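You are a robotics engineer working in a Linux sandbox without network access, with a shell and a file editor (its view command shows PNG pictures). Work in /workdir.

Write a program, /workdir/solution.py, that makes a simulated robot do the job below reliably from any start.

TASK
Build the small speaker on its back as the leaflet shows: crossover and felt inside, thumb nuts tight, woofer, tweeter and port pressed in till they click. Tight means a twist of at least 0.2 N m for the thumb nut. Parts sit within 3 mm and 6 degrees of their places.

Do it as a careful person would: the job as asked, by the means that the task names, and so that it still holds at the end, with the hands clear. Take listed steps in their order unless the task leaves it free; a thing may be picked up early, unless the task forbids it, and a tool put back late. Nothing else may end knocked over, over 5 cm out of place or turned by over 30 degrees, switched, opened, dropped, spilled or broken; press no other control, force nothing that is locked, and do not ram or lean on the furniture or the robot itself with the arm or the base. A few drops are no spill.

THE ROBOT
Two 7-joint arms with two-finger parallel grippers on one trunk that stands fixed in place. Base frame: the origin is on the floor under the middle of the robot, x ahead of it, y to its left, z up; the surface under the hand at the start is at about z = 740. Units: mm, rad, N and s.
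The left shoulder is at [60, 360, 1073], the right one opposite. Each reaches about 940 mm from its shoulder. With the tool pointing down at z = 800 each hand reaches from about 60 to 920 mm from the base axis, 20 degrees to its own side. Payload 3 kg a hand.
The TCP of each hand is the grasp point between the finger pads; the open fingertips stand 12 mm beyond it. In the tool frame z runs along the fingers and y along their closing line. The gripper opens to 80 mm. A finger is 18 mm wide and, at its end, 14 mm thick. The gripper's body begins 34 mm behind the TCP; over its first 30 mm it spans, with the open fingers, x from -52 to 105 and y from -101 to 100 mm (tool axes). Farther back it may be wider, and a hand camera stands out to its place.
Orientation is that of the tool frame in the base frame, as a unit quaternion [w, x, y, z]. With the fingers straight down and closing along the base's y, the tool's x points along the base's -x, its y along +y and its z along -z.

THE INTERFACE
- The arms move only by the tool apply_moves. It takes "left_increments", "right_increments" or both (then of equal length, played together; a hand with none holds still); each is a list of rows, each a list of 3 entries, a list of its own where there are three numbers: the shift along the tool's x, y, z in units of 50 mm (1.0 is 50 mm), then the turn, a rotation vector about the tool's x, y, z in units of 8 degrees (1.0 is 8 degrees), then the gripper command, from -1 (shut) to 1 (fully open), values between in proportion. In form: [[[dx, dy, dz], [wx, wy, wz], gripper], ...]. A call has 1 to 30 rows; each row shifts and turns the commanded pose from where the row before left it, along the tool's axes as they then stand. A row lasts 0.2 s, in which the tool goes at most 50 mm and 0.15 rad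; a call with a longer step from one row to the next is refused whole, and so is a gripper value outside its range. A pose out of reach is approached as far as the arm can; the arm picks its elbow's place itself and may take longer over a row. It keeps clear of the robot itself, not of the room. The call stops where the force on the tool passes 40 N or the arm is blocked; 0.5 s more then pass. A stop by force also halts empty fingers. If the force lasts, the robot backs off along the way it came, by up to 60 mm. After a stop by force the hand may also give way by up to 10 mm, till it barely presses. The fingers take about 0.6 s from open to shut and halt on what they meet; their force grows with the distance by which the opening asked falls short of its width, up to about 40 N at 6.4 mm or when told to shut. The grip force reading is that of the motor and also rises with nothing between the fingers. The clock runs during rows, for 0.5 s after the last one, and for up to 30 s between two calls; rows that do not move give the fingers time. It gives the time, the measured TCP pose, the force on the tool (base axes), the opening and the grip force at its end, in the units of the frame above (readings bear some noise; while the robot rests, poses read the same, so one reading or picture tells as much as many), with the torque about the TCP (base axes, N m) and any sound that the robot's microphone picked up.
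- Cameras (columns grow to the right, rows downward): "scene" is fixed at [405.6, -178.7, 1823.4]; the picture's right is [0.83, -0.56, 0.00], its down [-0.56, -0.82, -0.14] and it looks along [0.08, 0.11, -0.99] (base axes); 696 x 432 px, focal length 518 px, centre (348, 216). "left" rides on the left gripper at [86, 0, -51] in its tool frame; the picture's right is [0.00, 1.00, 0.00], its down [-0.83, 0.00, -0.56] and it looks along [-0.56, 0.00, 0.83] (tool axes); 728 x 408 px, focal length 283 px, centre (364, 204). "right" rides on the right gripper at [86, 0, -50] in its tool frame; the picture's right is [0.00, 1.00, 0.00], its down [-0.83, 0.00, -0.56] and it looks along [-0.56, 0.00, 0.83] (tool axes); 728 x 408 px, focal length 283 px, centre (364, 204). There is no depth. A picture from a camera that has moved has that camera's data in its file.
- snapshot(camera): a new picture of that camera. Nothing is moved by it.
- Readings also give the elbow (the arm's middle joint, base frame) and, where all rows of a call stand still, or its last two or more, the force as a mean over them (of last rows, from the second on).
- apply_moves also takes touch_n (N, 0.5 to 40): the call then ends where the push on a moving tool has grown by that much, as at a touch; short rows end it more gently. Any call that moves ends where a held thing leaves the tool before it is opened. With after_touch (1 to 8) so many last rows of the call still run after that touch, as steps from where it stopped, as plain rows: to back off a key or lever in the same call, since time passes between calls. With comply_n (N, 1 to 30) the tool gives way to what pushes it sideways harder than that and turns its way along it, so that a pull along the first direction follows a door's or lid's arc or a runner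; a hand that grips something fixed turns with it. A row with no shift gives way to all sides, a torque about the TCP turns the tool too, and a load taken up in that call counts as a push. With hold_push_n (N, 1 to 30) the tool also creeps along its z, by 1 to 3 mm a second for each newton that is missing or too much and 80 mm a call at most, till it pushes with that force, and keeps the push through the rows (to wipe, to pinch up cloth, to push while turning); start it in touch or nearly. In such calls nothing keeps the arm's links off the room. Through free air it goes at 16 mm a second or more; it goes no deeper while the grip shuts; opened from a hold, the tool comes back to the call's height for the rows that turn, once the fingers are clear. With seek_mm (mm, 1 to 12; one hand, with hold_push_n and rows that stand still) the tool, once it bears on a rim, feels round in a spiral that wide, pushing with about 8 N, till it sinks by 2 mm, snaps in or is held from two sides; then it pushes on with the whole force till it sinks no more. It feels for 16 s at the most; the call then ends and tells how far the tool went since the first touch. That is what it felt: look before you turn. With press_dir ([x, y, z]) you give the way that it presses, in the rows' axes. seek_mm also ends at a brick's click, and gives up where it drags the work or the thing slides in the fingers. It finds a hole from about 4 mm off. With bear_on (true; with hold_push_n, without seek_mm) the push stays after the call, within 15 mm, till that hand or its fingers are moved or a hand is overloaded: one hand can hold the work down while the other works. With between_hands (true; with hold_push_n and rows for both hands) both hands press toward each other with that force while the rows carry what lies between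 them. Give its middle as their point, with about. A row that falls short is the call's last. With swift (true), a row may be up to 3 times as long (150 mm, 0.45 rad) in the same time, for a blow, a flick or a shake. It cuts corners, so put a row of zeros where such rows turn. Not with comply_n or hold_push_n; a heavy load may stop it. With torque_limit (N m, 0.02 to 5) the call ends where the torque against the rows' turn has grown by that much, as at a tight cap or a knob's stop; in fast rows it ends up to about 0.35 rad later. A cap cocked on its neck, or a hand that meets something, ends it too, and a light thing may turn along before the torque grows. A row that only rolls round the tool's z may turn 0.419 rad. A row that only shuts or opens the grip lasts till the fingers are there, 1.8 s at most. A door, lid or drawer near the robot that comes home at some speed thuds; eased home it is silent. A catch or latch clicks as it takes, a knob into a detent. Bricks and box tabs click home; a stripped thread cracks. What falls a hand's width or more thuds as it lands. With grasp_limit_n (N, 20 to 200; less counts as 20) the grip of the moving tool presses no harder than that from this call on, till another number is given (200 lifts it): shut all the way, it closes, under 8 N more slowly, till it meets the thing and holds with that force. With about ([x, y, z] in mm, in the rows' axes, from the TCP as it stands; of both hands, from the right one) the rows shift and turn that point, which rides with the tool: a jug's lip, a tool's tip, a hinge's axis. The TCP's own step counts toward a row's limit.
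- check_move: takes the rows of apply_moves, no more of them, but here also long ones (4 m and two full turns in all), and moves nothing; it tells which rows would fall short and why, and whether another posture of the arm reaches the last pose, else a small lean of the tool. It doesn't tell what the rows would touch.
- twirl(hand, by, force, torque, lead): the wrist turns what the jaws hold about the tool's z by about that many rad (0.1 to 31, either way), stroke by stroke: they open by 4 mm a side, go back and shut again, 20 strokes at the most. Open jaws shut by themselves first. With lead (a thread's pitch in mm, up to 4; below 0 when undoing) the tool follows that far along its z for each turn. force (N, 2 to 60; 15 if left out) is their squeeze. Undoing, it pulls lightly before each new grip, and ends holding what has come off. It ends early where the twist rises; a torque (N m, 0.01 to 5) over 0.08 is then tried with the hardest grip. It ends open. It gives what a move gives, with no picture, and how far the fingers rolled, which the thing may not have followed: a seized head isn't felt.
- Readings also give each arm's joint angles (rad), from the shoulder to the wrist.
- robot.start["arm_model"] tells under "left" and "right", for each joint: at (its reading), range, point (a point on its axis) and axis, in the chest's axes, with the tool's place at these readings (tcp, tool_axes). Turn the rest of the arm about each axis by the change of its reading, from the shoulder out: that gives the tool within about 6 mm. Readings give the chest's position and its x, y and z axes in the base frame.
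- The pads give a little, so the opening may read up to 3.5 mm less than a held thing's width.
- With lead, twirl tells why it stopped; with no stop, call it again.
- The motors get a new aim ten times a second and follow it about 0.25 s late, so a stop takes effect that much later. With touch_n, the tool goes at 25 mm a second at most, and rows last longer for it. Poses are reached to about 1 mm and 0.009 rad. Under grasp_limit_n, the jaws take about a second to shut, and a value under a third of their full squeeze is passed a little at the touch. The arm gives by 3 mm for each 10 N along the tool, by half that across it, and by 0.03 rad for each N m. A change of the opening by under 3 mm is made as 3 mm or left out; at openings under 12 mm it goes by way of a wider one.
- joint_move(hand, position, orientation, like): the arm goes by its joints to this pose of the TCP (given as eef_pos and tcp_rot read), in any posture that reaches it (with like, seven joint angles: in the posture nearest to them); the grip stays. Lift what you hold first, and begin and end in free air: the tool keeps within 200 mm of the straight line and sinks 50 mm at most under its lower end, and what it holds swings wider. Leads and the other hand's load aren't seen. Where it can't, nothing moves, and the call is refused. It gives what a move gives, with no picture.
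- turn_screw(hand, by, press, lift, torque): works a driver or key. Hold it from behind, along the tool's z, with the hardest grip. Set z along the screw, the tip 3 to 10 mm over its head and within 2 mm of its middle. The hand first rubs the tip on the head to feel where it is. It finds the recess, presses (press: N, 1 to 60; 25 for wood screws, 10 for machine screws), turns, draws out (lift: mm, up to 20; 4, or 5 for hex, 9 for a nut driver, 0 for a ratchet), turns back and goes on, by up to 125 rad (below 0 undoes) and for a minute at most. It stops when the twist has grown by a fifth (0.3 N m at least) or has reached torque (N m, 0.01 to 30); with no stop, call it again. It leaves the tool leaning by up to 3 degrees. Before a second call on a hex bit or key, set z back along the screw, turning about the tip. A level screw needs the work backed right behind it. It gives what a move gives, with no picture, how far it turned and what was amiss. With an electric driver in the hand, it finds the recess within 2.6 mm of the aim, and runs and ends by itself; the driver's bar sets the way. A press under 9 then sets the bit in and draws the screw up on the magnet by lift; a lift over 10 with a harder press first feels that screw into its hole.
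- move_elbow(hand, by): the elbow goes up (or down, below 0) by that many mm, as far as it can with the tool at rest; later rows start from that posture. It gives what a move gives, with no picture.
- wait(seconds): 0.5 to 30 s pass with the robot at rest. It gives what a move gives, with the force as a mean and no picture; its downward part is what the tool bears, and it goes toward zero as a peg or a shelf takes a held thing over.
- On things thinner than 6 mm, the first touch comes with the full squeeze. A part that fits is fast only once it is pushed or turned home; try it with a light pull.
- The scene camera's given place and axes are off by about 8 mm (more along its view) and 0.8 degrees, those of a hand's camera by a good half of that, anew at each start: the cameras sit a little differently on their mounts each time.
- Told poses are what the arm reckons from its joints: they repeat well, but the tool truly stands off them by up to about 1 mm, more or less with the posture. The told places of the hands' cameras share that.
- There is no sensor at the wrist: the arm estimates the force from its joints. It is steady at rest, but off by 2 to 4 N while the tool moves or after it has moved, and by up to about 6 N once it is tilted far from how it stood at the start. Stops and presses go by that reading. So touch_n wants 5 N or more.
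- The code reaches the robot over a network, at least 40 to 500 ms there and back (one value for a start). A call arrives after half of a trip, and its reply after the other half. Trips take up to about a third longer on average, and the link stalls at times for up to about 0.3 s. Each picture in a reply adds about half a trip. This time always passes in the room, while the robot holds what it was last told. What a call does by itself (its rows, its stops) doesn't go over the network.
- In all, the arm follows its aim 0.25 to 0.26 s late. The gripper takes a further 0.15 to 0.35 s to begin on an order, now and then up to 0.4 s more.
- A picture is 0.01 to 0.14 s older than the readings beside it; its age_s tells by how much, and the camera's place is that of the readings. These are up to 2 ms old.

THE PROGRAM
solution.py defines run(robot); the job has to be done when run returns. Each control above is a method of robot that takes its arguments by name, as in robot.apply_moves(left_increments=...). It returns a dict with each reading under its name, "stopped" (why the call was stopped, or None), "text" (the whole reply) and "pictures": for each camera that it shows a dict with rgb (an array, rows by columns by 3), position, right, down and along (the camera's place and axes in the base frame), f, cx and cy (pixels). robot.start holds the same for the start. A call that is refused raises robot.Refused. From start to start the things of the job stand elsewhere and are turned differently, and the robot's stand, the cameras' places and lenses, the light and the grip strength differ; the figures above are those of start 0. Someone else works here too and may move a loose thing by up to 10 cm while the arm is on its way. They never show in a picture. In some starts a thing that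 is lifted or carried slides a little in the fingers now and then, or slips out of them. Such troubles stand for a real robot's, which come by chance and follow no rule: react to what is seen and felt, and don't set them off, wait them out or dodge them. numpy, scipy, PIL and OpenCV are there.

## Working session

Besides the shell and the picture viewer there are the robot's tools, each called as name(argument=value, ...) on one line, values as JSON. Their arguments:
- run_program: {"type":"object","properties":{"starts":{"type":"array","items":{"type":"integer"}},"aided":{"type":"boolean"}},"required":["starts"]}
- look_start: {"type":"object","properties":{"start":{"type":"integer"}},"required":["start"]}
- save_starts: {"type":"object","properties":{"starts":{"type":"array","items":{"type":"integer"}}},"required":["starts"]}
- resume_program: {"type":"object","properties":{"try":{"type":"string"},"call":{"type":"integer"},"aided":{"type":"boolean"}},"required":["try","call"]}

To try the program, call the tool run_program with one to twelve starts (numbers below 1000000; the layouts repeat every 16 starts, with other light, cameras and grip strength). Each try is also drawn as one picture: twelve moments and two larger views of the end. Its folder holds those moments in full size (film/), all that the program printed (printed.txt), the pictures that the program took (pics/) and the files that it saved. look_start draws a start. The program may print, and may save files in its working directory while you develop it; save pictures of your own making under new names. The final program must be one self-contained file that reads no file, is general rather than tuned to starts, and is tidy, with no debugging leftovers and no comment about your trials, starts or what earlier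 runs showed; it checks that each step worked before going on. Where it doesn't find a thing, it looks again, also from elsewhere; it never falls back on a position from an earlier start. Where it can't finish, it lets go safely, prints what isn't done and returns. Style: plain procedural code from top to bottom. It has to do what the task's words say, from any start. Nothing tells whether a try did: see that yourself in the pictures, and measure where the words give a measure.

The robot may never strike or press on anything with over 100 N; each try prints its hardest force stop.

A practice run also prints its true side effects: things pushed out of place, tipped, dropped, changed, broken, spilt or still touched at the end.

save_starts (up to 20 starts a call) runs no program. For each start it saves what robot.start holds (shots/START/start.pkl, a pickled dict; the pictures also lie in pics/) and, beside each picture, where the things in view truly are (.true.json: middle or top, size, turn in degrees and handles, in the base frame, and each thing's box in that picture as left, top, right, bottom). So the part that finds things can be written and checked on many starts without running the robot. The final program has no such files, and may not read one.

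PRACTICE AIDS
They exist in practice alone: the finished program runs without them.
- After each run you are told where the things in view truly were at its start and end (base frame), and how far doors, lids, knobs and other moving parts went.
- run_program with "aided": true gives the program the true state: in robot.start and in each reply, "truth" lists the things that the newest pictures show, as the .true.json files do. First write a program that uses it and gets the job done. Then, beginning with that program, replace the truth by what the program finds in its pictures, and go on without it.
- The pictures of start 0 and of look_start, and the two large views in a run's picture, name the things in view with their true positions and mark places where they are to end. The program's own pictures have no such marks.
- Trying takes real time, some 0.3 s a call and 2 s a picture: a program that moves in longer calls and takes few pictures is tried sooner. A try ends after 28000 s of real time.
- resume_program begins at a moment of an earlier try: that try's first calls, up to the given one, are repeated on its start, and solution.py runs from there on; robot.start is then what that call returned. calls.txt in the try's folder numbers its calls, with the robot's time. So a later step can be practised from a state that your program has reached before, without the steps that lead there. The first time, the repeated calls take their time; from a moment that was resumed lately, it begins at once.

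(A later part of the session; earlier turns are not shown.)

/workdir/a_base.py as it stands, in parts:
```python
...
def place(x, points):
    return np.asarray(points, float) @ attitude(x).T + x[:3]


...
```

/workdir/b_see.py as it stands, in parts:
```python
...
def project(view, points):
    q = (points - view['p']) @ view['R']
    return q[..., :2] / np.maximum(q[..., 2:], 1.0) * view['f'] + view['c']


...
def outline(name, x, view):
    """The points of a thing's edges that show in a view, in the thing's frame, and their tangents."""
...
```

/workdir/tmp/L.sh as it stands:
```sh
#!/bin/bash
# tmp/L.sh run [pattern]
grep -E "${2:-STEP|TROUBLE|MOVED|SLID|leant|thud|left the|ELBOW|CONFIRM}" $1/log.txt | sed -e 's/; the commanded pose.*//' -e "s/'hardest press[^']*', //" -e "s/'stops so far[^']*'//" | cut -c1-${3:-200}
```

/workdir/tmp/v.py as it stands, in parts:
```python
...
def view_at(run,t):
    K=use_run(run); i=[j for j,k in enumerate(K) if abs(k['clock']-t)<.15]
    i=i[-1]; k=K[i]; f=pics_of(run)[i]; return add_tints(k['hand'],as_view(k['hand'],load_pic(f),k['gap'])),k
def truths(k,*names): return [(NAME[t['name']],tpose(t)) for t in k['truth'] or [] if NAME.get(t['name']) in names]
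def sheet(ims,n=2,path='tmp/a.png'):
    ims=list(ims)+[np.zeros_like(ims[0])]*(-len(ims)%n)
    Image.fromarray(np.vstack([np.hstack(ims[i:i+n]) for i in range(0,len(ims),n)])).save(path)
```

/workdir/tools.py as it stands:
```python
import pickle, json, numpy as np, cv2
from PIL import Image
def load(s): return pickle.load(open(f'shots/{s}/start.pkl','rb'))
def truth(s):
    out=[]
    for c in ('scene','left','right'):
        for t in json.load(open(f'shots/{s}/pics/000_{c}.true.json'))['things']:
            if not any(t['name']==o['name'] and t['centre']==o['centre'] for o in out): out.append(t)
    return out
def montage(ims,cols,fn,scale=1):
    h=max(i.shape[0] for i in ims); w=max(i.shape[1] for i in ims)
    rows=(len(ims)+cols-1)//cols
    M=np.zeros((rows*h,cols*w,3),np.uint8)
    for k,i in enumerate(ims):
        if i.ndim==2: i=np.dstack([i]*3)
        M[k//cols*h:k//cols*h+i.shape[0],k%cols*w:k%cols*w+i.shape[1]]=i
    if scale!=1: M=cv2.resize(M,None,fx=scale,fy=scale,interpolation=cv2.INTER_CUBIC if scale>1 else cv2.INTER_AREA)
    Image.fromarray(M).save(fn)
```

run_program(starts=[48,49,51,55,57,60,61,62], aided=true)

```text
start 48: the program ran to its end; ended at 1461 s after 896 calls; force stops 0; side effects: none; picture: runs/028_start48/film.png
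truly, at the start (base frame, mm): speaker cabinet middle [621.0, -91.0, 789.0], turned -89.0 degrees; crossover board middle [608.0, 63.0, 754.0], turned 95.0 degrees; felt block middle [777.0, 34.0, 753.0], turned -25.0 degrees; baffle board middle [713.0, -259.0, 766.0], turned -102.0 degrees; woofer middle [779.0, -108.0, 759.0], turned -8.0 degrees; tweeter middle [688.0, 144.0, 752.0], turned -95.0 degrees; port tube middle [375.0, 70.0, 758.0], turned 104.0 degrees; thumb nut middle [699.0, 58.0, 747.0], turned 177.0 degrees; thumb nut middle [491.0, -257.0, 747.0], turned -178.0 degrees; thumb nut middle [478.0, -179.0, 747.0], turned -108.0 degrees; thumb nut middle [566.0, -258.0, 747.0], turned 108.0 degrees; baffle rest middle [692.0, -255.0, 751.0], turned -102.0 degrees; lamp lens middle [572.0, 234.0, 754.0], turned -90.0 degrees; control knob middle [572.0, 281.0, 754.0], turned -90.0 degrees; short glass valve middle [641.0, 305.0, 788.0], turned -90.0 degrees; control knob middle [572.0, 328.0, 754.0], turned -90.0 degrees
truly, at the end (base frame, mm): speaker cabinet middle [615.0, -93.0, 789.0], turned -111.0 degrees; baffle board middle [609.0, -90.0, 822.0], turned -111.0 degrees; woofer middle [568.0, -75.0, 816.0], turned 21.0 degrees; tweeter middle [664.0, -111.0, 823.0], turned 103.0 degrees; port tube middle [621.0, -95.0, 817.0], turned 34.0 degrees; thumb nut middle [515.0, -104.0, 834.0], turned -69.0 degrees; thumb nut middle [670.0, -164.0, 834.0], turned -160.0 degrees; thumb nut middle [549.0, -17.0, 834.0], turned -65.0 degrees; thumb nut middle [704.0, -77.0, 834.0], turned 166.0 degrees; baffle rest middle [692.0, -255.0, 751.0], turned -102.0 degrees; control knob middle [572.0, 375.0, 754.0], turned -90.0 degrees; control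 knob middle [572.0, 328.0, 754.0], turned -90.0 degrees; short glass valve middle [641.0, 305.0, 788.0], turned -90.0 degrees; control knob middle [572.0, 281.0, 754.0], turned -90.0 degrees; lamp lens middle [572.0, 234.0, 754.0], turned -90.0 degrees; short glass valve middle [703.0, 365.0, 788.0], turned -90.0 degrees
felt: the felt is not in its place
thumb nut 2: the right hand did not get through: stopped in row 6 (right hand): the held thing left the tool; the commanded pose is now the measured one
port: the port sits badly in the fingers
tweeter: the right hand did not get through: stopped in row 1 (right hand): the held thing left the tool; the commanded pose is now the measured one
The speaker is built.

start 49: the program ran to its end; ended at 620 s after 336 calls; force stops 0; side effects: none; picture: runs/028_start49/film.png
truly, at the start (base frame, mm): speaker cabinet middle [725.0, -220.0, 789.0], turned -91.0 degrees; crossover board middle [500.0, -132.0, 754.0], turned -111.0 degrees; felt block middle [848.0, -84.0, 753.0], turned -93.0 degrees; baffle board middle [773.0, -375.0, 766.0], turned -87.0 degrees; woofer middle [741.0, -37.0, 759.0], turned 60.0 degrees; tweeter middle [744.0, 56.0, 752.0], turned 80.0 degrees; port tube middle [592.0, 65.0, 758.0], turned 73.0 degrees; thumb nut middle [881.0, 52.0, 747.0], turned 37.0 degrees; thumb nut middle [577.0, -183.0, 747.0], turned -57.0 degrees; thumb nut middle [829.0, -486.0, 747.0], turned -113.0 degrees; thumb nut middle [536.0, -281.0, 747.0], turned -15.0 degrees; baffle rest middle [751.0, -376.0, 751.0], turned -87.0 degrees; lamp lens middle [672.0, 134.0, 754.0], turned -90.0 degrees; control knob middle [672.0, 181.0, 754.0], turned -90.0 degrees
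truly, at the end (base frame, mm): speaker cabinet middle [730.0, -215.0, 789.0], turned -95.0 degrees; crossover board middle [771.0, -219.0, 770.0], turned -95.0 degrees; felt block middle [680.0, -211.0, 765.0], turned -95.0 degrees; baffle board middle [725.0, -215.0, 822.0], turned -95.0 degrees; woofer middle [741.0, -37.0, 759.0], turned 60.0 degrees; tweeter middle [744.0, 56.0, 752.0], turned 80.0 degrees; port tube middle [592.0, 65.0, 758.0], turned 73.0 degrees; thumb nut middle [881.0, 52.0, 747.0], turned 37.0 degrees; thumb nut middle [577.0, -183.0, 747.0], turned -57.0 degrees; thumb nut middle [829.0, -486.0, 747.0], turned -113.0 degrees; thumb nut middle [803.0, -269.0, 834.0], turned 37.0 degrees; baffle rest middle [751.0, -376.0, 751.0], turned -87.0 degrees; control knob middle [672.0, 275.0, 754.0], turned -90.0 degrees; control knob middle [672.0, 228.0, 754.0], turned -90.0 degrees; control knob middle [672.0, 181.0, 754.0], turned -90.0 degrees; short glass valve middle [741.0, 205.0, 788.0], turned -90.0 degrees
thumb nut 2: the nut is not where it was
thumb nut 2: the nut is not where it was
thumb nut 2: the nut is not where it was
thumb nut 2: the nut is not where it was
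thumb nut 2: the nut is not where it was
Not done: thumb nut 2, thumb nut 3, thumb nut 4, port, woofer, tweeter

start 51: the program ran to its end; ended at 1058 s after 670 calls; force stops 0; side effects: none; picture: runs/028_start51/film.png
truly, at the start (base frame, mm): speaker cabinet middle [782.0, -142.0, 789.0], turned 74.0 degrees; crossover board middle [867.0, 5.0, 754.0], turned -108.0 degrees; felt block middle [568.0, -18.0, 753.0], turned -88.0 degrees; baffle board middle [782.0, -316.0, 766.0], turned -91.0 degrees; woofer middle [680.0, 96.0, 759.0], turned 10.0 degrees; tweeter middle [773.0, 104.0, 752.0], turned -50.0 degrees; port tube middle [556.0, -121.0, 758.0], turned 68.0 degrees; thumb nut middle [519.0, 72.0, 747.0], turned 9.0 degrees; thumb nut middle [736.0, 8.0, 747.0], turned -153.0 degrees; thumb nut middle [643.0, -315.0, 747.0], turned 44.0 degrees; thumb nut middle [578.0, -378.0, 747.0], turned -93.0 degrees; baffle rest middle [761.0, -316.0, 751.0], turned -91.0 degrees; lamp lens middle [672.0, 184.0, 754.0], turned -90.0 degrees; short glass valve middle [741.0, 255.0, 788.0], turned -90.0 degrees; control knob middle [672.0, 231.0, 754.0], turned -90.0 degrees; metal valve middle [803.0, 195.0, 779.0], turned -90.0 degrees
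truly, at the end (base frame, mm): speaker cabinet middle [672.0, -149.0, 789.0], turned 59.0 degrees; baffle board middle [677.0, -152.0, 822.0], turned 59.0 degrees; woofer middle [715.0, -175.0, 816.0], turned -56.0 degrees; tweeter middle [627.0, -123.0, 823.0], turned 163.0 degrees; port tube middle [667.0, -146.0, 817.0], turned 7.0 degrees; thumb nut middle [630.0, -69.0, 834.0], turned 19.0 degrees; thumb nut middle [773.0, -155.0, 834.0], turned -101.0 degrees; thumb nut middle [582.0, -150.0, 834.0], turned 71.0 degrees; thumb nut middle [724.0, -236.0, 834.0], turned -27.0 degrees; baffle rest middle [761.0, -316.0, 751.0], turned -91.0 degrees; control knob middle [672.0, 325.0, 754.0], turned -90.0 degrees; control knob middle [672.0, 278.0, 754.0], turned -90.0 degrees; control knob middle [672.0, 231.0, 754.0], turned -90.0 degrees; short glass valve middle [741.0, 255.0, 788.0], turned -90.0 degrees; lamp lens middle [672.0, 184.0, 754.0], turned -90.0 degrees
The speaker is built.

start 55: the program ran to its end; ended at 831 s after 349 calls; force stops 0; side effects: none; picture: runs/028_start55/film.png
truly, at the start (base frame, mm): speaker cabinet middle [673.0, -61.0, 789.0], turned -82.0 degrees; crossover board middle [437.0, -50.0, 754.0], turned 80.0 degrees; felt block middle [918.0, 185.0, 753.0], turned 72.0 degrees; baffle board middle [596.0, -235.0, 766.0], turned -89.0 degrees; woofer middle [725.0, 80.0, 759.0], turned 51.0 degrees; tweeter middle [519.0, -6.0, 752.0], turned -109.0 degrees; port tube middle [440.0, 116.0, 758.0], turned 91.0 degrees; thumb nut middle [459.0, 68.0, 747.0], turned 108.0 degrees; thumb nut middle [601.0, 105.0, 747.0], turned -140.0 degrees; thumb nut middle [754.0, -308.0, 747.0], turned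 -116.0 degrees; thumb nut middle [678.0, -415.0, 747.0], turned -22.0 degrees; baffle rest middle [574.0, -236.0, 751.0], turned -89.0 degrees; short glass valve middle [641.0, 305.0, 788.0], turned -90.0 degrees; control knob middle [572.0, 281.0, 754.0], turned -90.0 degrees; lamp lens middle [572.0, 234.0, 754.0], turned -90.0 degrees; control knob middle [572.0, 328.0, 754.0], turned -90.0 degrees
truly, at the end (base frame, mm): speaker cabinet middle [675.0, -62.0, 789.0], turned -81.0 degrees; crossover board middle [714.0, -56.0, 770.0], turned 99.0 degrees; felt block middle [626.0, -70.0, 765.0], turned 99.0 degrees; baffle board middle [593.0, -231.0, 766.0], turned -90.0 degrees; woofer middle [725.0, 80.0, 759.0], turned 51.0 degrees; tweeter middle [519.0, -6.0, 752.0], turned -109.0 degrees; port tube middle [440.0, 116.0, 758.0], turned 91.0 degrees; thumb nut middle [459.0, 68.0, 747.0], turned 108.0 degrees; thumb nut middle [601.0, 105.0, 747.0], turned -140.0 degrees; thumb nut middle [754.0, -308.0, 747.0], turned -116.0 degrees; thumb nut middle [678.0, -415.0, 747.0], turned -22.0 degrees; baffle rest middle [570.0, -235.0, 751.0], turned -89.0 degrees; control knob middle [572.0, 375.0, 754.0], turned -90.0 degrees; control knob middle [572.0, 328.0, 754.0], turned -90.0 degrees; short glass valve middle [641.0, 305.0, 788.0], turned -90.0 degrees; control knob middle [572.0, 281.0, 754.0], turned -90.0 degrees
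crossover: the crossover slid in the fingers
felt: the felt sits badly in the fingers
baffle: a move of the right hand ended early: stopped in row 4 (right hand): the held thing left the tool; the commanded pose is now the measured one
baffle: the baffle sits badly in the fingers
baffle: the baffle sits badly in the fingers
baffle: the cabinet is not where it was
baffle: the cabinet is not where it was
Not done: baffle, thumb nut 1, thumb nut 2, thumb nut 3, thumb nut 4, port, woofer, tweeter

start 57: the program ran to its end; ended at 2055 s after 1081 calls; force stops 0; side effects: none; picture: runs/028_start57/film.png
truly, at the start (base frame, mm): speaker cabinet middle [637.0, -109.0, 789.0], turned -88.0 degrees; crossover board middle [473.0, -139.0, 754.0], turned 80.0 degrees; felt block middle [562.0, 50.0, 753.0], turned 156.0 degrees; baffle board middle [687.0, -306.0, 766.0], turned -90.0 degrees; woofer middle [769.0, 56.0, 759.0], turned -74.0 degrees; tweeter middle [823.0, 164.0, 752.0], turned -135.0 degrees; port tube middle [450.0, 47.0, 758.0], turned 4.0 degrees; thumb nut middle [779.0, -119.0, 747.0], turned 152.0 degrees; thumb nut middle [675.0, 49.0, 747.0], turned -10.0 degrees; thumb nut middle [468.0, -286.0, 747.0], turned -61.0 degrees; thumb nut middle [764.0, -207.0, 747.0], turned -31.0 degrees; short glass valve middle [641.0, 305.0, 788.0], turned -90.0 degrees; metal valve middle [703.0, 245.0, 779.0], turned -90.0 degrees; tall glass valve middle [765.0, 305.0, 802.0], turned -90.0 degrees; transformer module middle [703.0, 305.0, 775.0], turned -90.0 degrees; short glass valve middle [703.0, 365.0, 788.0], turned -90.0 degrees
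truly, at the end (base frame, mm): speaker cabinet middle [610.0, -91.0, 789.0], turned -102.0 degrees; baffle board middle [604.0, -90.0, 822.0], turned -102.0 degrees; woofer middle [561.0, -81.0, 816.0], turned -121.0 degrees; tweeter middle [660.0, -102.0, 823.0], turned -38.0 degrees; port tube middle [615.0, -92.0, 817.0], turned -84.0 degrees; thumb nut middle [513.0, -119.0, 834.0], turned -95.0 degrees; thumb nut middle [695.0, -60.0, 834.0], turned -159.0 degrees; thumb nut middle [676.0, -152.0, 834.0], turned -14.0 degrees; thumb nut middle [532.0, -27.0, 834.0], turned -111.0 degrees; baffle rest middle [661.0, -306.0, 751.0], turned -89.0 degrees; control knob middle [572.0, 375.0, 754.0], turned -90.0 degrees; control knob middle [572.0, 328.0, 754.0], turned -90.0 degrees; short glass valve middle [641.0, 305.0, 788.0], turned -90.0 degrees; control knob middle [572.0, 281.0, 754.0], turned -90.0 degrees; lamp lens middle [572.0, 234.0, 754.0], turned -90.0 degrees; short glass valve middle [703.0, 365.0, 788.0], turned -90.0 degrees
felt: the felt is not where it was
baffle: the cabinet is not where it was
baffle: the baffle sits badly in the fingers
thumb nut 3: a move of the right hand ended early: stopped in row 8 (right hand): the held thing left the tool; the commanded pose is now the measured one
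thumb nut 3: a move of the right hand ended early: stopped in row 8 (right hand): the held thing left the tool; the commanded pose is now the measured one
tweeter: the right hand did not get through: stopped in row 4 (right hand): the held thing left the tool; the commanded pose is now the measured one
The speaker is built.

start 60: the program ran to its end; ended at 1421 s after 808 calls; force stops 0; side effects: none; picture: runs/028_start60/film.png
truly, at the start (base frame, mm): speaker cabinet middle [665.0, -125.0, 789.0], turned -90.0 degrees; crossover board middle [426.0, 12.0, 754.0], turned -139.0 degrees; felt block middle [568.0, 28.0, 753.0], turned -84.0 degrees; baffle board middle [699.0, -303.0, 766.0], turned -103.0 degrees; woofer middle [688.0, 95.0, 759.0], turned -50.0 degrees; tweeter middle [913.0, 115.0, 752.0], turned -144.0 degrees; port tube middle [772.0, 22.0, 758.0], turned 25.0 degrees; thumb nut middle [578.0, -308.0, 747.0], turned 80.0 degrees; thumb nut middle [496.0, -158.0, 747.0], turned 160.0 degrees; thumb nut middle [533.0, -308.0, 747.0], turned -164.0 degrees; thumb nut middle [469.0, -248.0, 747.0], turned 178.0 degrees; short glass valve middle [641.0, 255.0, 788.0], turned -90.0 degrees; transformer module middle [703.0, 255.0, 775.0], turned -90.0 degrees; metal valve middle [703.0, 195.0, 779.0], turned -90.0 degrees; short glass valve middle [703.0, 315.0, 788.0], turned -90.0 degrees; tall glass valve middle [765.0, 255.0, 802.0], turned -90.0 degrees
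truly, at the end (base frame, mm): speaker cabinet middle [676.0, -121.0, 789.0], turned -98.0 degrees; baffle board middle [670.0, -121.0, 822.0], turned -97.0 degrees; woofer middle [627.0, -115.0, 816.0], turned -93.0 degrees; tweeter middle [728.0, -128.0, 823.0], turned 91.0 degrees; port tube middle [682.0, -122.0, 817.0], turned -14.0 degrees; thumb nut middle [594.0, -62.0, 834.0], turned 132.0 degrees; thumb nut middle [759.0, -84.0, 834.0], turned -152.0 degrees; thumb nut middle [582.0, -156.0, 834.0], turned -106.0 degrees; thumb nut middle [747.0, -177.0, 834.0], turned -141.0 degrees; baffle rest middle [678.0, -298.0, 751.0], turned -103.0 degrees; control knob middle [572.0, 325.0, 754.0], turned -90.0 degrees; control knob middle [572.0, 278.0, 754.0], turned -90.0 degrees; short glass valve middle [641.0, 255.0, 788.0], turned -90.0 degrees; control knob middle [572.0, 231.0, 754.0], turned -90.0 degrees; short glass valve middle [703.0, 315.0, 788.0], turned -90.0 degrees; lamp lens middle [572.0, 184.0, 754.0], turned -90.0 degrees
felt: the felt is not in its place
woofer: 32 is not a number from 1 to 30
woofer: 32 is not a number from 1 to 30
The speaker is built.

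start 61: the program ran to its end; ended at 1369 s after 732 calls; force stops 0; side effects: none; picture: runs/028_start61/film.png
truly, at the start (base frame, mm): speaker cabinet middle [656.0, -84.0, 789.0], turned -97.0 degrees; crossover board middle [634.0, 120.0, 754.0], turned 161.0 degrees; felt block middle [763.0, 45.0, 753.0], turned -101.0 degrees; baffle board middle [631.0, -267.0, 766.0], turned -103.0 degrees; woofer middle [411.0, 86.0, 759.0], turned -173.0 degrees; tweeter middle [871.0, 176.0, 752.0], turned 90.0 degrees; port tube middle [524.0, 56.0, 758.0], turned -106.0 degrees; thumb nut middle [416.0, -83.0, 747.0], turned -171.0 degrees; thumb nut middle [472.0, -75.0, 747.0], turned 45.0 degrees; thumb nut middle [807.0, -70.0, 747.0], turned 86.0 degrees; thumb nut middle [430.0, -163.0, 747.0], turned 3.0 degrees; short glass valve middle [641.0, 305.0, 788.0], turned -90.0 degrees; metal valve middle [703.0, 245.0, 779.0], turned -90.0 degrees; lamp lens middle [572.0, 234.0, 754.0], turned -90.0 degrees; transformer module middle [703.0, 305.0, 775.0], turned -90.0 degrees; transformer module middle [765.0, 245.0, 780.0], turned -90.0 degrees
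truly, at the end (base frame, mm): speaker cabinet middle [632.0, -112.0, 789.0], turned -103.0 degrees; baffle board middle [626.0, -110.0, 822.0], turned -103.0 degrees; woofer middle [583.0, -100.0, 816.0], turned 124.0 degrees; tweeter middle [682.0, -123.0, 823.0], turned 27.0 degrees; port tube middle [638.0, -113.0, 817.0], turned -169.0 degrees; thumb nut middle [717.0, -84.0, 834.0], turned -146.0 degrees; thumb nut middle [696.0, -175.0, 834.0], turned 86.0 degrees; thumb nut middle [535.0, -139.0, 834.0], turned 132.0 degrees; thumb nut middle [555.0, -47.0, 834.0], turned 41.0 degrees; baffle rest middle [610.0, -263.0, 751.0], turned -103.0 degrees; control knob middle [572.0, 375.0, 754.0], turned -90.0 degrees; control knob middle [572.0, 328.0, 754.0], turned -90.0 degrees; short glass valve middle [641.0, 305.0, 788.0], turned -90.0 degrees; control knob middle [572.0, 281.0, 754.0], turned -90.0 degrees; lamp lens middle [572.0, 234.0, 754.0], turned -90.0 degrees; short glass valve middle [703.0, 365.0, 788.0], turned -90.0 degrees
felt: the felt is not in its place
The speaker is built.

start 62: the program ran to its end; ended at 1411 s after 752 calls; force stops 1, the hardest at 40 N; side effects: none; picture: runs/028_start62/film.png
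truly, at the start (base frame, mm): speaker cabinet middle [668.0, -210.0, 789.0], turned -90.0 degrees; crossover board middle [655.0, -67.0, 754.0], turned -95.0 degrees; felt block middle [757.0, -62.0, 753.0], turned -71.0 degrees; baffle board middle [690.0, -405.0, 766.0], turned -80.0 degrees; woofer middle [628.0, 40.0, 759.0], turned 59.0 degrees; tweeter middle [718.0, 29.0, 752.0], turned 140.0 degrees; port tube middle [428.0, -44.0, 758.0], turned 75.0 degrees; thumb nut middle [503.0, -285.0, 747.0], turned 118.0 degrees; thumb nut middle [481.0, -64.0, 747.0], turned 119.0 degrees; thumb nut middle [448.0, -419.0, 747.0], turned 108.0 degrees; thumb nut middle [438.0, -202.0, 747.0], turned 89.0 degrees; short glass valve middle [641.0, 205.0, 788.0], turned -90.0 degrees; lamp lens middle [572.0, 134.0, 754.0], turned -90.0 degrees; control knob middle [572.0, 181.0, 754.0], turned -90.0 degrees; control knob middle [572.0, 228.0, 754.0], turned -90.0 degrees; metal valve middle [703.0, 145.0, 779.0], turned -90.0 degrees
truly, at the end (base frame, mm): speaker cabinet middle [663.0, -214.0, 789.0], turned -89.0 degrees; baffle board middle [656.0, -214.0, 822.0], turned -88.0 degrees; woofer middle [612.0, -215.0, 816.0], turned 25.0 degrees; tweeter middle [714.0, -212.0, 823.0], turned 101.0 degrees; port tube middle [668.0, -213.0, 817.0], turned 37.0 degrees; thumb nut middle [741.0, -259.0, 834.0], turned -175.0 degrees; thumb nut middle [575.0, -263.0, 834.0], turned 159.0 degrees; thumb nut middle [573.0, -169.0, 834.0], turned 176.0 degrees; thumb nut middle [739.0, -165.0, 834.0], turned 133.0 degrees; baffle rest middle [669.0, -409.0, 751.0], turned -80.0 degrees; control knob middle [572.0, 275.0, 754.0], turned -90.0 degrees; control knob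 middle [572.0, 228.0, 754.0], turned -90.0 degrees; short glass valve middle [641.0, 205.0, 788.0], turned -90.0 degrees; preamp chassis middle [650.0, 505.0, 792.0], turned -90.0 degrees; control knob middle [572.0, 181.0, 754.0], turned -90.0 degrees; short glass valve middle [703.0, 265.0, 788.0], turned -90.0 degrees
crossover: the crossover is not where it was
felt: the felt is not in its place
thumb nut 1: the hand could not roll back
The speaker is built.
```

```bash
cd /workdir; tmp/L.sh runs/028_start49 "STEP|TROUBLE|find nut|relocate|picked|MOVED|stock nut|hover" 220 | tail -60
```

```text
 175.6 STEP thumb nut 1
 179.6 hover right [ 534.  -282.   754.5   10.     0.     0. ] 1 err [-0.8 -1.3  0.   0.2  0.1 -0.1] elbow [169.0, -343.9, 1381.0]
 185.0 find nut [ 535.8 -281.4  740.     0. ] from guess [1.8 0.6 0.  0. ] score 0.59 match 0.68 err [-0.2 -0.4  0.   0. ] tilt 0
 189.6 picked nut right [ 535.8 -281.4  754.5   10.    -0.    -0. ] err [-0.2 -1.   0.3  0.2 -0.1 -0.1] width 22.4 [-0.3, 0.7, -0.2]
 198.0 hover right [ 803.7 -271.4  847.9  100.    -0.    -0. ] 3 err [-1.1  0.5  0.1  0.1  0.  -0.3] elbow [347.9, -351.1, 1226.0]
 214.6 hover right [ 805.5 -270.9  890.   100.     0.     0. ] 1 err [-0.4 -0.5 -0.6  0.1 -0.2 -0.1] elbow [350.0, -351.1, 1222.8]
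 214.6 find nut [ 803.4 -268.5  833.   269.9] from guess [-1.1  1.   0.   0. ] score 0.88 match 0.82 err [ 0.4 -0.5  0.   0. ] tilt 0
 327.9 STEP thumb nut 2
 327.9 relocate nut [ 576. -182.  740.    0.    0.    0.] (np.float64(8.9399187182957), 'left', array([ 575. , -181. ,  756.6,  -43.2,   12. ,  -11.3]), np.float64(13.325000762939453))
 338.0 hover left [ 575.  -181.   756.6  -43.2   12.   -11.3] 1 err [ 0.  -0.2  0.1  0.3 -0.   0.1] elbow [247.0, 186.0, 1277.0]
 344.2 find nut [ 576.1 -180.3  740.     0. ] from guess [0.1 1.7 0.  0. ] score 0.12 match 0.45 err [-0.9  2.7  0.   0. ] tilt 0
 344.2 TROUBLE thumb nut 2 the nut is not where it was
 368.9 stock nut [ 576. -182.  740.    0.    0.    0.] 0.70 [-1.  1.  0.  0.] tilt 0
 368.9 stock nut [880.  54. 740.   0.   0.   0.] 0.66 [-1.  2.  0.  0.] tilt 0
 368.9 stock nut [ 828. -486.  740.    0.    0.    0.] 0.60 [-1.  0.  0.  0.] tilt 0
 377.7 hover right [ 699.7 -215.8  960.    -3.6   -0.    -0. ] 1 err [-0.6  0.5 -1.2 -0.1 -0.2 -0.1] elbow [267.0, -327.1, 1323.8]
 380.6 hover right [ 541.7 -161.4  905.   -31.     0.     0. ] 1 err [ 0.1  0.  -0.3 -0.2  0.5 -0. ] elbow [188.0, -315.1, 1370.0]
 383.4 hover right [ 538.2 -195.   905.    19.     0.     0. ] 1 err [ 0.1  0.7 -0.2  0.3  0.1  0.2] elbow [182.0, -326.9, 1374.0]
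 387.4 hover right [ 561.7 -219.4  905.    69.     0.     0. ] 1 err [ 0.4 -0.1 -0.1  0.  -0.1 -0.1] elbow [193.0, -326.1, 1369.1]
 387.4 STEP thumb nut 2
 387.4 relocate nut [ 576.3 -183.6  740.     0.     0.     0. ] (np.float64(8.918483516644244), 'left', array([ 575.3, -182.6,  756.6,  -43.4,   11.9,  -11.2]), np.float64(12.94580078125))
 405.2 hover left [ 575.3 -182.6  756.6  -43.4   11.9  -11.2] 1 err [ 0.3  0.1  0.3 -0.1 -0.2 -0.1] elbow [246.8, 185.0, 1276.1]
 411.4 find nut [ 576.  -180.6  740.     0. ] from guess [-0.3  3.   0.   0. ] score 0.11 match 0.45 err [-1.   2.4  0.   0. ] tilt 0
 411.4 TROUBLE thumb nut 2 the nut is not where it was
 435.9 stock nut [ 576. -182.  740.    0.    0.    0.] 0.70 [-1.  1.  0.  0.] tilt 0
 435.9 stock nut [882.  54. 740.   0.   0.   0.] 0.66 [1. 2. 0. 0.] tilt 0
 435.9 stock nut [ 828. -486.  740.    0.    0.    0.] 0.60 [-1.  0.  0.  0.] tilt 0
 443.9 hover right [ 699.5 -213.2  960.    -5.4   -0.    -0. ] 1 err [ 0.   0.7  0.2 -0.   0.2 -0. ] elbow [265.0, -320.9, 1325.0]
 447.0 hover right [ 541.7 -161.4  905.   -31.     0.     0. ] 1 err [-0.1  0.1 -0.3 -0.2  0.4 -0.1] elbow [187.9, -311.9, 1370.1]
 449.8 hover right [ 538.2 -195.   905.    19.     0.     0. ] 1 err [-0.3  0.8 -0.6  0.2 -0.  -0. ] elbow [180.9, -325.0, 1373.9]
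 452.9 hover right [ 561.7 -219.4  905.    69.     0.     0. ] 1 err [ 0.   1.2 -0.2  0.3 -0.2 -0.1] elbow [195.0, -333.1, 1368.9]
 452.9 STEP thumb nut 2
 452.9 relocate nut [ 576.4 -183.5  740.     0.     0.     0. ] (np.float64(8.918639743646793), 'left', array([ 575.4, -182.5,  756.6,  -43.4,   11.9,  -11.2]), np.float64(12.94580078125))
 472.4 hover left [ 575.4 -182.5  756.6  -43.4   11.9  -11.2] 1 err [-0.4  0.4 -0.6  0.  -0.2  0.1] elbow [247.9, 186.0, 1276.1]
 478.6 find nut [ 575.6 -180.1  740.     0. ] from guess [-0.8  3.3  0.   0. ] score 0.09 match 0.45 err [-1.4  2.9  0.   0. ] tilt 0
 478.6 TROUBLE thumb nut 2 the nut is not where it was
 503.8 stock nut [ 576. -182.  740.    0.    0.    0.] 0.71 [-1.  1.  0.  0.] tilt 0
 503.8 stock nut [880.  52. 740.   0.   0.   0.] 0.66 [-1.  0.  0.  0.] tilt 0
 503.8 stock nut [ 828. -486.  740.    0.    0.    0.] 0.60 [-1.  0.  0.  0.] tilt 0
 511.1 hover right [ 698.8 -213.5  960.    -5.3   -0.    -0. ] 1 err [ 0.5  0.4  0.2 -0.2  0.2  0.1] elbow [258.9, -299.9, 1324.9]
 513.9 hover right [ 541.7 -161.4  905.   -31.     0.     0. ] 1 err [-0.1  0.1 -0.3 -0.4  0.5 -0. ] elbow [183.0, -300.9, 1369.9]
 516.8 hover right [ 538.2 -195.   905.    19.     0.     0. ] 1 err [-0.5  1.   0.  -0.   0.1  0.2] elbow [176.9, -316.2, 1375.0]
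 519.7 hover right [ 561.7 -219.4  905.    69.     0.     0. ] 1 err [ 0.   1.2 -0.3  0.2 -0.3 -0. ] elbow [192.1, -322.1, 1369.1]
 519.7 STEP thumb nut 2
 519.7 relocate nut [ 576.4 -183.4  740.     0.     0.     0. ] (np.float64(8.918684252490834), 'left', array([ 575.4, -182.5,  756.6,  -43.4,   11.9,  -11.2]), np.float64(12.94580078125))
 538.9 hover left [ 575.4 -182.5  756.6  -43.4   11.9  -11.2] 1 err [ 0.7 -0.6  0.1  0.3 -0.   0.1] elbow [248.2, 184.8, 1275.1]
 545.8 find nut [ 575.8 -180.6  740.     0. ] from guess [-0.6  2.8  0.   0. ] score 0.12 match 0.45 err [-1.2  2.4  0.   0. ] tilt 0
 545.8 TROUBLE thumb nut 2 the nut is not where it was
 567.6 stock nut [ 576. -182.  740.    0.    0.    0.] 0.71 [-1.  1.  0.  0.] tilt 0
 567.6 stock nut [882.  54. 740.   0.   0.   0.] 0.67 [1. 2. 0. 0.] tilt 0
 567.6 stock nut [ 828. -486.  740.    0.    0.    0.] 0.62 [-1.  0.  0.  0.] tilt 0
 576.3 hover right [ 699.2 -213.3  960.    -5.3   -0.    -0. ] 1 err [ 0.3  0.  -0.3  0.2 -0.  -0.1] elbow [263.0, -311.9, 1323.9]
 579.9 hover right [ 541.7 -161.4  905.   -31.     0.     0. ] 1 err [-0.   1.4 -0.6  0.   0.1 -0. ] elbow [186.0, -307.1, 1368.9]
 583.1 hover right [ 538.2 -195.   905.    19.     0.     0. ] 1 err [ 0.5  0.8 -0.4  0.1  0.1  0.2] elbow [180.2, -320.9, 1374.2]
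 585.8 hover right [ 561.7 -219.4  905.    69.     0.     0. ] 1 err [ 0.5  0.7 -1.1 -0.1 -0.1 -0.2] elbow [193.9, -328.0, 1369.0]
 585.8 STEP thumb nut 2
 585.8 relocate nut [ 576.6 -183.6  740.     0.     0.     0. ] (np.float64(8.91864321559325), 'left', array([ 575.5, -182.6,  756.6,  -43.4,   11.9,  -11.2]), np.float64(12.94580078125))
 604.2 hover left [ 575.5 -182.6  756.6  -43.4   11.9  -11.2] 1 err [-0.5  0.   0.   0.  -0.2 -0. ] elbow [247.0, 186.0, 1276.0]
 611.2 find nut [ 575.6 -180.2  740.     0. ] from guess [-1.   3.4  0.   0. ] score 0.09 match 0.44 err [-1.4  2.8  0.   0. ] tilt 0
 611.2 TROUBLE thumb nut 2 the nut is not where it was
```

```bash
cd /workdir && tmp/L.sh runs/028_start55 "STEP|TROUBLE|find |relocate|picked|MOVED|SLID|in hand|EXAMINE|raw|put down|stock cab|stock baff|CONFIRM|EXTRA" 220 | tail -80
```

```text
 209.4 find cabinet [669.1 -63.  740.  279.2] from guess [ 2.5 -0.3  0.   0.5] score 0.73 match 0.80 err [-0.  -0.   0.   0.2] tilt 0
 209.4 find crossover [713.8 -55.8 756.  279.4] from guess [-0.7 -0.1  0.   0.2] score 1.04 match 0.83 err [-0.2  0.2  0.   0.4] tilt 0
 209.4 CONFIRM crossover [-0.7 -0.1  0.   0.2  0.   0. ] [0.5 0.3 0.  0.2] tilt 0
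 209.4 STEP felt
 209.4 relocate felt [916. 184. 740.  72.   0.   0.] (np.float64(-15.777010678085276), 'left', array([ 890.7,  189.5,  766.6, -194.8,   39.1,    1.4]), np.float64(-1.3650000095367432))
 236.1 find felt [918.2 185.2 740.   72.1] from guess [2.2 1.2 0.  0.1] score 0.97 match 0.86 err [0.2 0.2 0.  0.1] tilt 0
 242.5 picked felt left [ 892.9  190.6  766.6 -194.7   39.1    1.4] err [-1.   0.2  7.   0.2  0.1  0.3] width 56.2 [0.7, 0.5, -0.6]
 262.7 put down felt [ 409.6  -35.4  772.7 -104.7   -1.4   39.1] z 772.7 [-1.5, 0.5, 0.3]
 284.2 find felt [415.8  -7.4 740.  162. ] from guess [ 0.8  2.6  0.  -0.1] score 0.37 match 0.83 err [-0.2 -0.4  0.   0. ] tilt 0
 290.3 picked felt right [415.8  -7.4 768.   72.   -0.   -0. ] err [ 0.1  0.1 -1.  -0.1  0.2  0.1] width 55.1 [-1.4, 1.8, 2.6]
 290.3 in hand felt [415.8  -7.5 740.1 162.1   0.    0. ] moved [0.1 0.3 0.  0.1 0.  0. ] match 0.85 err [-0.2 -0.5  0.1  0.1] tilt 0
 297.1    SLID felt block [ 0.7  0.4  6.3 -0.2  0. ] tilt 0.0 at [625.4 -70.4 899.3   9.1   0.2   0.2]
 299.0 in hand felt [624.4 -70.7 851.8  97.9   0.    0. ] moved [-0.9 -0.5  0.  -1.2  0.   0. ] match 0.23 err [-0.6 -0.7  6.8 -1.1] tilt 0
 299.0 TROUBLE felt the felt sits badly in the fingers
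 313.4 put down felt [414.8 -10.2 767.1  56.9  -0.   -0. ] z 774.0 [-1.7, 0.1, 2.6]
 346.7 stock cabinet [668. -64. 740. 282.   0.   0.] 0.8185467
 346.7 stock baffle [ 592. -232.  762.  270.    0.    0.] 1.02 [-4.   3.   0.5 -1. ] tilt 0
 359.2 find cabinet [668.8 -62.9 740.  279.1] from guess [-0.3  0.1  0.  -0. ] score 0.81 match 0.79 err [-0.3  0.1  0.   0.1] tilt 0
 374.0   raw felt [414.3 -10.4 739.2 146.9  -0.1  -0.5]
 374.0 EXAMINE felt [414.  -10.6 740.  147.    0.    0. ] [-1.  -0.6  0.   0. ] tilt 0
 374.0 STEP felt
 388.2 find felt [414.6 -10.9 740.  147.2] from guess [ 0.7 -0.3  0.   0.2] score 0.51 match 0.82 err [-0.4 -0.9  0.   0.2] tilt 0
 394.4 picked felt right [414.6 -10.9 768.   57.2  -0.   -0. ] err [-0.5 -0.1 -1.  -0.2 -0.1  0.1] width 55.1 [-1.1, 3.1, 3.5]
 394.4 in hand felt [414.2 -10.6 740.6 147.1   0.    0. ] moved [ 0.3  0.7  0.  -0.1  0.   0. ] match 0.78 err [-0.8 -0.6  0.6  0.1] tilt 0
 404.2 in hand felt [625.2 -70.6 852.2  99.5   0.    0. ] moved [ 0.1 -0.   0.   0.4  0.   0. ] match 0.82 err [-0.8 -0.6  0.2  0.5] tilt 0
 404.2 find cabinet [669.1 -63.2 740.  279.1] from guess [ 0.3 -0.4  0.   0. ] score 0.30 match 0.82 err [ 0.  -0.3  0.   0.1] tilt 0
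 416.8 find cabinet [668.5 -63.1 740.  279.1] from guess [-0.6  0.1  0.  -0. ] score 0.57 match 0.79 err [-0.5 -0.2  0.   0.1] tilt 0
 416.8 find felt [624.8 -70.3 752.  278.9] from guess [-0.3 -0.2  0.  -0.2] score 1.12 match 0.77 err [-1.2 -0.3  0.  -0.1] tilt 0
 416.8 CONFIRM felt [-0.3 -0.2  0.  -0.2  0.   0. ] [-0.9 -0.1  0.   0.1] tilt 0
 416.8 STEP baffle
 425.9 find baffle [ 595.1 -236.2  762.   271.3] from guess [ 3.1 -4.2  0.   1.3] score 0.94 match 0.64 err [-0.9 -1.2  0.5  0.3] tilt 0
 433.9 picked baffle right [ 606.5 -236.   768.    91.3   -0.    -0. ] err [-0.6 -0.  -1.5  0.  -0.2  0.2] width 60.7 [-0.7, 2.8, 3.4]
 433.9 in hand baffle [ 593.5 -236.1  762.3  271.4    0.     0. ] moved [-0.8  0.5  0.   0.1  0.   0. ] match 0.29 err [-1.5 -1.1 -0.2  0.4] tilt 0
 436.1    EXTRA right ['stopped in row 4 (right hand): the held thing left the tool
 436.1 TROUBLE baffle a move of the right hand ended early: stopped in row 4 (right hand): the held thing left the tool
 468.4 stock cabinet [668. -64. 740. 102.   0.   0.] 0.84845746
 468.4 stock baffle [ 592. -232.  762.  270.    0.    0.] 1.02 [-3.   4.   0.5 -1. ] tilt 0
 487.2   raw baffle [ 594.5 -235.6  761.2  271.4   -0.1    0.1]
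 487.2 EXAMINE baffle [ 594.2 -235.6  762.   271.4    0.     0. ] [-0.8  0.4  0.5  0.4] tilt 0
 487.2 STEP baffle
 504.5 find baffle [ 594.5 -236.5  762.   271.4] from guess [ 0.3 -1.   0.  -0.1] score 0.90 match 0.62 err [-0.5 -0.5  0.5  0.4] tilt 0
 512.6 picked baffle right [ 605.9 -236.3  768.    91.4   -0.    -0. ] err [-1.1  0.2 -0.6 -0.2  0.1 -0.2] width 60.7 [0.4, 1.6, 4.1]
 512.6 in hand baffle [ 592.5 -236.2  762.4  271.5    0.     0. ] moved [-0.9  0.4  0.   0.1  0.   0. ] match 0.24 err [-1.5 -0.2  0.9  0.5] tilt 0
 512.6 TROUBLE baffle the baffle sits badly in the fingers
 524.8    SLID baffle board [-0.2 -0.2  1.9  0.1  1. ] tilt 1.0 at [ 602.6 -231.5  774.3   90.2    0.1   -0.2]
 526.2 put down baffle [ 603.4 -232.   768.    90.    -0.    -0. ] z 774.1 [-1.4, 1.2, 3.9]
 561.7 stock cabinet [668. -64. 740. 102.   0.   0.] 0.84080553
 561.7 stock baffle [ 588. -228.  762.  270.    0.    0.] 1.03 [-2.   3.   0.5  0. ] tilt 0
 580.8   raw baffle [ 589.5 -230.6  761.   269.6   -0.     0.1]
 580.8 EXAMINE baffle [ 589.2 -230.7  762.   269.6    0.     0. ] [-0.8  0.3  0.5 -0.4] tilt 0
 580.8 STEP baffle
 597.7 find baffle [ 589.1 -231.7  762.   269.5] from guess [-0.1 -1.   0.  -0.1] score 0.90 match 0.63 err [-0.9 -0.7  0.5 -0.5] tilt 0
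 605.8 picked baffle right [ 600.5 -231.7  768.    89.5   -0.    -0. ] err [-0.1 -0.2 -0.7  0.1 -0.1 -0.2] width 60.7 [-1.2, 1.9, 2.1]
 605.8 in hand baffle [ 587.4 -231.4  762.5  269.6    0.     0. ] moved [-1.3  1.   0.   0.1  0.   0. ] match 0.24 err [-2.6 -0.4  1.   0.6] tilt 0
 605.8 TROUBLE baffle the baffle sits badly in the fingers
 619.2 put down baffle [ 603.4 -232.   768.    90.    -0.    -0. ] z 768.0 [-1.5, 1.3, 2.1]
 654.3 stock cabinet [668. -64. 740. 102.   0.   0.] 0.86201906
 654.3 stock baffle [ 592. -228.  762.  270.    0.    0.] 1.02 [-1.   2.   0.5  0. ] tilt 0
 673.4   raw baffle [ 592.4 -230.5  761.1  270.    -0.1    0. ]
 673.4 EXAMINE baffle [ 592.1 -230.5  762.   270.     0.     0. ] [-0.9 -0.5  0.5  0. ] tilt 0
 673.4 STEP baffle
 690.9 find baffle [ 592.2 -231.4  762.   269.9] from guess [ 0.1 -0.9  0.  -0.1] score 0.96 match 0.60 err [-0.8 -1.4  0.5 -0.1] tilt 0
 699.1 picked baffle right [ 603.6 -231.4  768.    89.9   -0.    -0. ] err [-0.2 -0.1  0.4  0.1  0.1  0.2] width 60.7 [-0.7, 1.2, 3.7]
 699.1 in hand baffle [ 590.4 -231.3  762.6  270.1    0.     0. ] moved [-1.2  0.7  0.   0.2  0.   0. ] match 0.28 err [-1.6 -1.3  1.1  0.1] tilt 0
 709.1 in hand baffle [669.7 -64.5 854.  278.2   0.    0. ] moved [ 1.6 -0.3  0.  -1.   0.   0. ] match 0.41 err [-0.3 -1.5  0.5 -0.8] tilt 1
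 709.1 find cabinet [668.7 -63.6 740.  279.3] from guess [ 0.2 -0.5  0.   0.2] score 0.31 match 0.22 err [-0.3 -0.7  0.   0.3] tilt 0
 709.1 TROUBLE baffle the cabinet is not where it was
 724.6 put down baffle [ 603.4 -232.   768.    90.8   -0.    -0. ] z 768.0 [-2.0, 0.5, 5.6]
 758.0 stock cabinet [668. -60. 740. 102.   0.   0.] 0.83743024
 758.0 stock baffle [ 592. -228.  762.  270.    0.    0.] 1.02 [-1.   3.   0.5 -1. ] tilt 0
 776.6   raw baffle [ 592.2 -231.1  761.2  270.9   -0.1    0.1]
 776.6 EXAMINE baffle [ 592.  -231.1  762.   270.8    0.     0. ] [-1.  -0.1  0.5 -0.2] tilt 0
 776.6 STEP baffle
 792.2 find baffle [ 592.3 -231.9  762.   270.8] from guess [ 0.3 -0.9  0.  -0.1] score 0.87 match 0.60 err [-0.7 -0.9  0.5 -0.2] tilt 0
 800.2 picked baffle right [ 603.7 -231.8  768.    90.8   -0.    -0. ] err [-0.1 -0.2 -0.1 -0.1 -0.1 -0.2] width 60.7 [-2.0, 1.1, 2.9]
 800.2 in hand baffle [ 591.3 -231.8  762.3  270.9    0.     0. ] moved [-0.8  0.9  0.   0.2  0.   0. ] match 0.27 err [-1.7 -0.8  0.8 -0.1] tilt 0
 808.9 in hand baffle [669.6 -63.9 851.9 279.1   0.    0. ] moved [ 0.9  0.1  0.  -0.1  0.   0. ] match 0.54 err [-0.4 -0.9  0.4  0.1] tilt 0
 808.9 find cabinet [668.6 -63.7 740.  279.2] from guess [ 0.1 -0.6  0.   0.1] score 0.30 match 0.29 err [-0.4 -0.8  0.   0.2] tilt 0
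 808.9 TROUBLE baffle the cabinet is not where it was
 822.8 put down baffle [ 603.4 -232.   768.    89.9   -0.    -0. ] z 768.0 [-0.1, 1.8, 4.0]
```

```bash
cd /workdir && cat tmp/v.py; grep -n "pic " runs/028_start49/log.txt | sed -n 18,26p; ls runs/028_start49/pics | head; grep -n -B1 -E "in hand baffle|find cabinet" runs/028_start55/log.txt | grep pic | tail -8
```

```text
exec(open('lib.py').read())
import sys
def view_at(run,t):
    K=use_run(run); i=[j for j,k in enumerate(K) if abs(k['clock']-t)<.15]
    i=i[-1]; k=K[i]; f=pics_of(run)[i]; return add_tints(k['hand'],as_view(k['hand'],load_pic(f),k['gap'])),k
def truths(k,*names): return [(NAME[t['name']],tpose(t)) for t in k['truth'] or [] if NAME.get(t['name']) in names]
def sheet(ims,n=2,path='tmp/a.png'):
    ims=list(ims)+[np.zeros_like(ims[0])]*(-len(ims)%n)
    Image.fromarray(np.vstack([np.hstack(ims[i:i+n]) for i in range(0,len(ims),n)])).save(path)
67: 157.2    pic 17 right [ 784.6 -374.6  768.   -87.1   -0.    -0. ]
70: 164.4    pic 18 right [ 732.4 -222.4  858.2  -90.8   -0.    -0. ]
75: 175.6    pic 19 right [ 696.4 -222.3  960.    -0.5   -0.    -0. ]
79: 185.0    pic 20 right [ 534.  -282.   784.5   10.     0.     0. ]
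82: 189.6    pic 21 right [ 535.8 -281.4  754.5   10.    -0.    -0. ]
85: 200.0    pic 22 right [ 803.7 -271.4  866.9  100.    -0.    -0. ]
91: 214.6    pic 23 right [ 805.5 -270.9  900.4  100.     0.     0. ]
107: 300.5    pic 24 right [ 803.4 -268.5  842.5  -35.     0.     0. ]
108: 301.6    pic 25 right [ 803.4 -268.5  842.5  -40.     0.     0. ]
000_left.json
000_left.png
000_right.json
000_right.png
000_scene.json
000_scene.png
004_left.json
004_left.png
007_left.json
007_left.png
144- 416.8    pic 41 right [644.4 -67.2 960.    9.1  -0.   -0. ]
153- 433.9    pic 43 right [ 606.5 -236.   768.    91.3   -0.    -0. ]
186- 512.6    pic 54 right [ 605.9 -236.3  768.    91.4   -0.    -0. ]
221- 605.8    pic 65 right [ 600.5 -231.7  768.    89.5   -0.    -0. ]
255- 699.1    pic 76 right [ 603.6 -231.4  768.    89.9   -0.    -0. ]
258- 709.1    pic 77 right [681.1 -61.9 858.3  99.   -0.   -0. ]
293- 800.2    pic 88 right [ 603.7 -231.8  768.    90.8   -0.    -0. ]
296- 808.9    pic 89 right [680.8 -62.1 857.8  99.   -0.   -0. ]
```

```bash
cd /workdir && cat lib.py | tail -16; cat > tmp/a1.py <<'E'
exec(open('tmp/v.py').read())
ims=[]
for run,t in (('runs/028_start49',344.2),('runs/028_start55',605.8),('runs/028_start55',709.1),('runs/028_start55',299.0)):
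    v,k=view_at(run,t); im=np.clip(v['image'],0,255).astype(np.uint8).copy()
    for n,x in truths(k,'nut','baffle','cabinet','felt'):
        try:
            p,_=outline(n,x,v)
            for u in project(v,place(x,p)): cv2.circle(im,tuple(int(round(a)) for a in u),1,(255,0,255),-1)
        except Exception as e: print(e)
    ims.append(im)
sheet(ims)
E
python tmp/a1.py
```

```text
    return K,[(NAME[t['name']],tpose(t)) for t in TT if t['name'] in NAME],TT
COL=dict(yellow=(255,220,0),red=(255,0,0),green=(0,255,0),grey=(60,90,255),white=(255,255,255),brown=(150,80,30))
def paint(c): return np.clip(sum(c[k][...,None]*np.array(v) for k,v in COL.items()),0,255).astype(np.uint8)
def note(*a): pass
def off_truth(*a): return None
import json
def load_pic(path):
    p=json.load(open(path.replace('.png','.json'))); p['rgb']=np.array(Image.open(path).convert('RGB')); return p
def use_run(run):
    D=pickle.load(open(run+'/keep.pkl','rb')); MOUNT.update(D['mount']); TONE.update(D['tone']); return D['keep']
def pics_of(run): return sorted([f for f in glob.glob(run+'/pics/*.png') if not os.path.basename(f).startswith('000')],key=lambda f:int(os.path.basename(f).split('_')[0]))
def overlay(view,items,scale=1):
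    im=cv2.resize(np.clip(view['image'],0,255).astype(np.uint8),None,fx=scale,fy=scale,interpolation=cv2.INTER_CUBIC)
    for name,x in items:
        for u in project(view,place(x,outline(name,x,view)[0])): cv2.circle(im,tuple(((u+.5)*scale).astype(int)),1,(255,0,255),-1)
    return im
```

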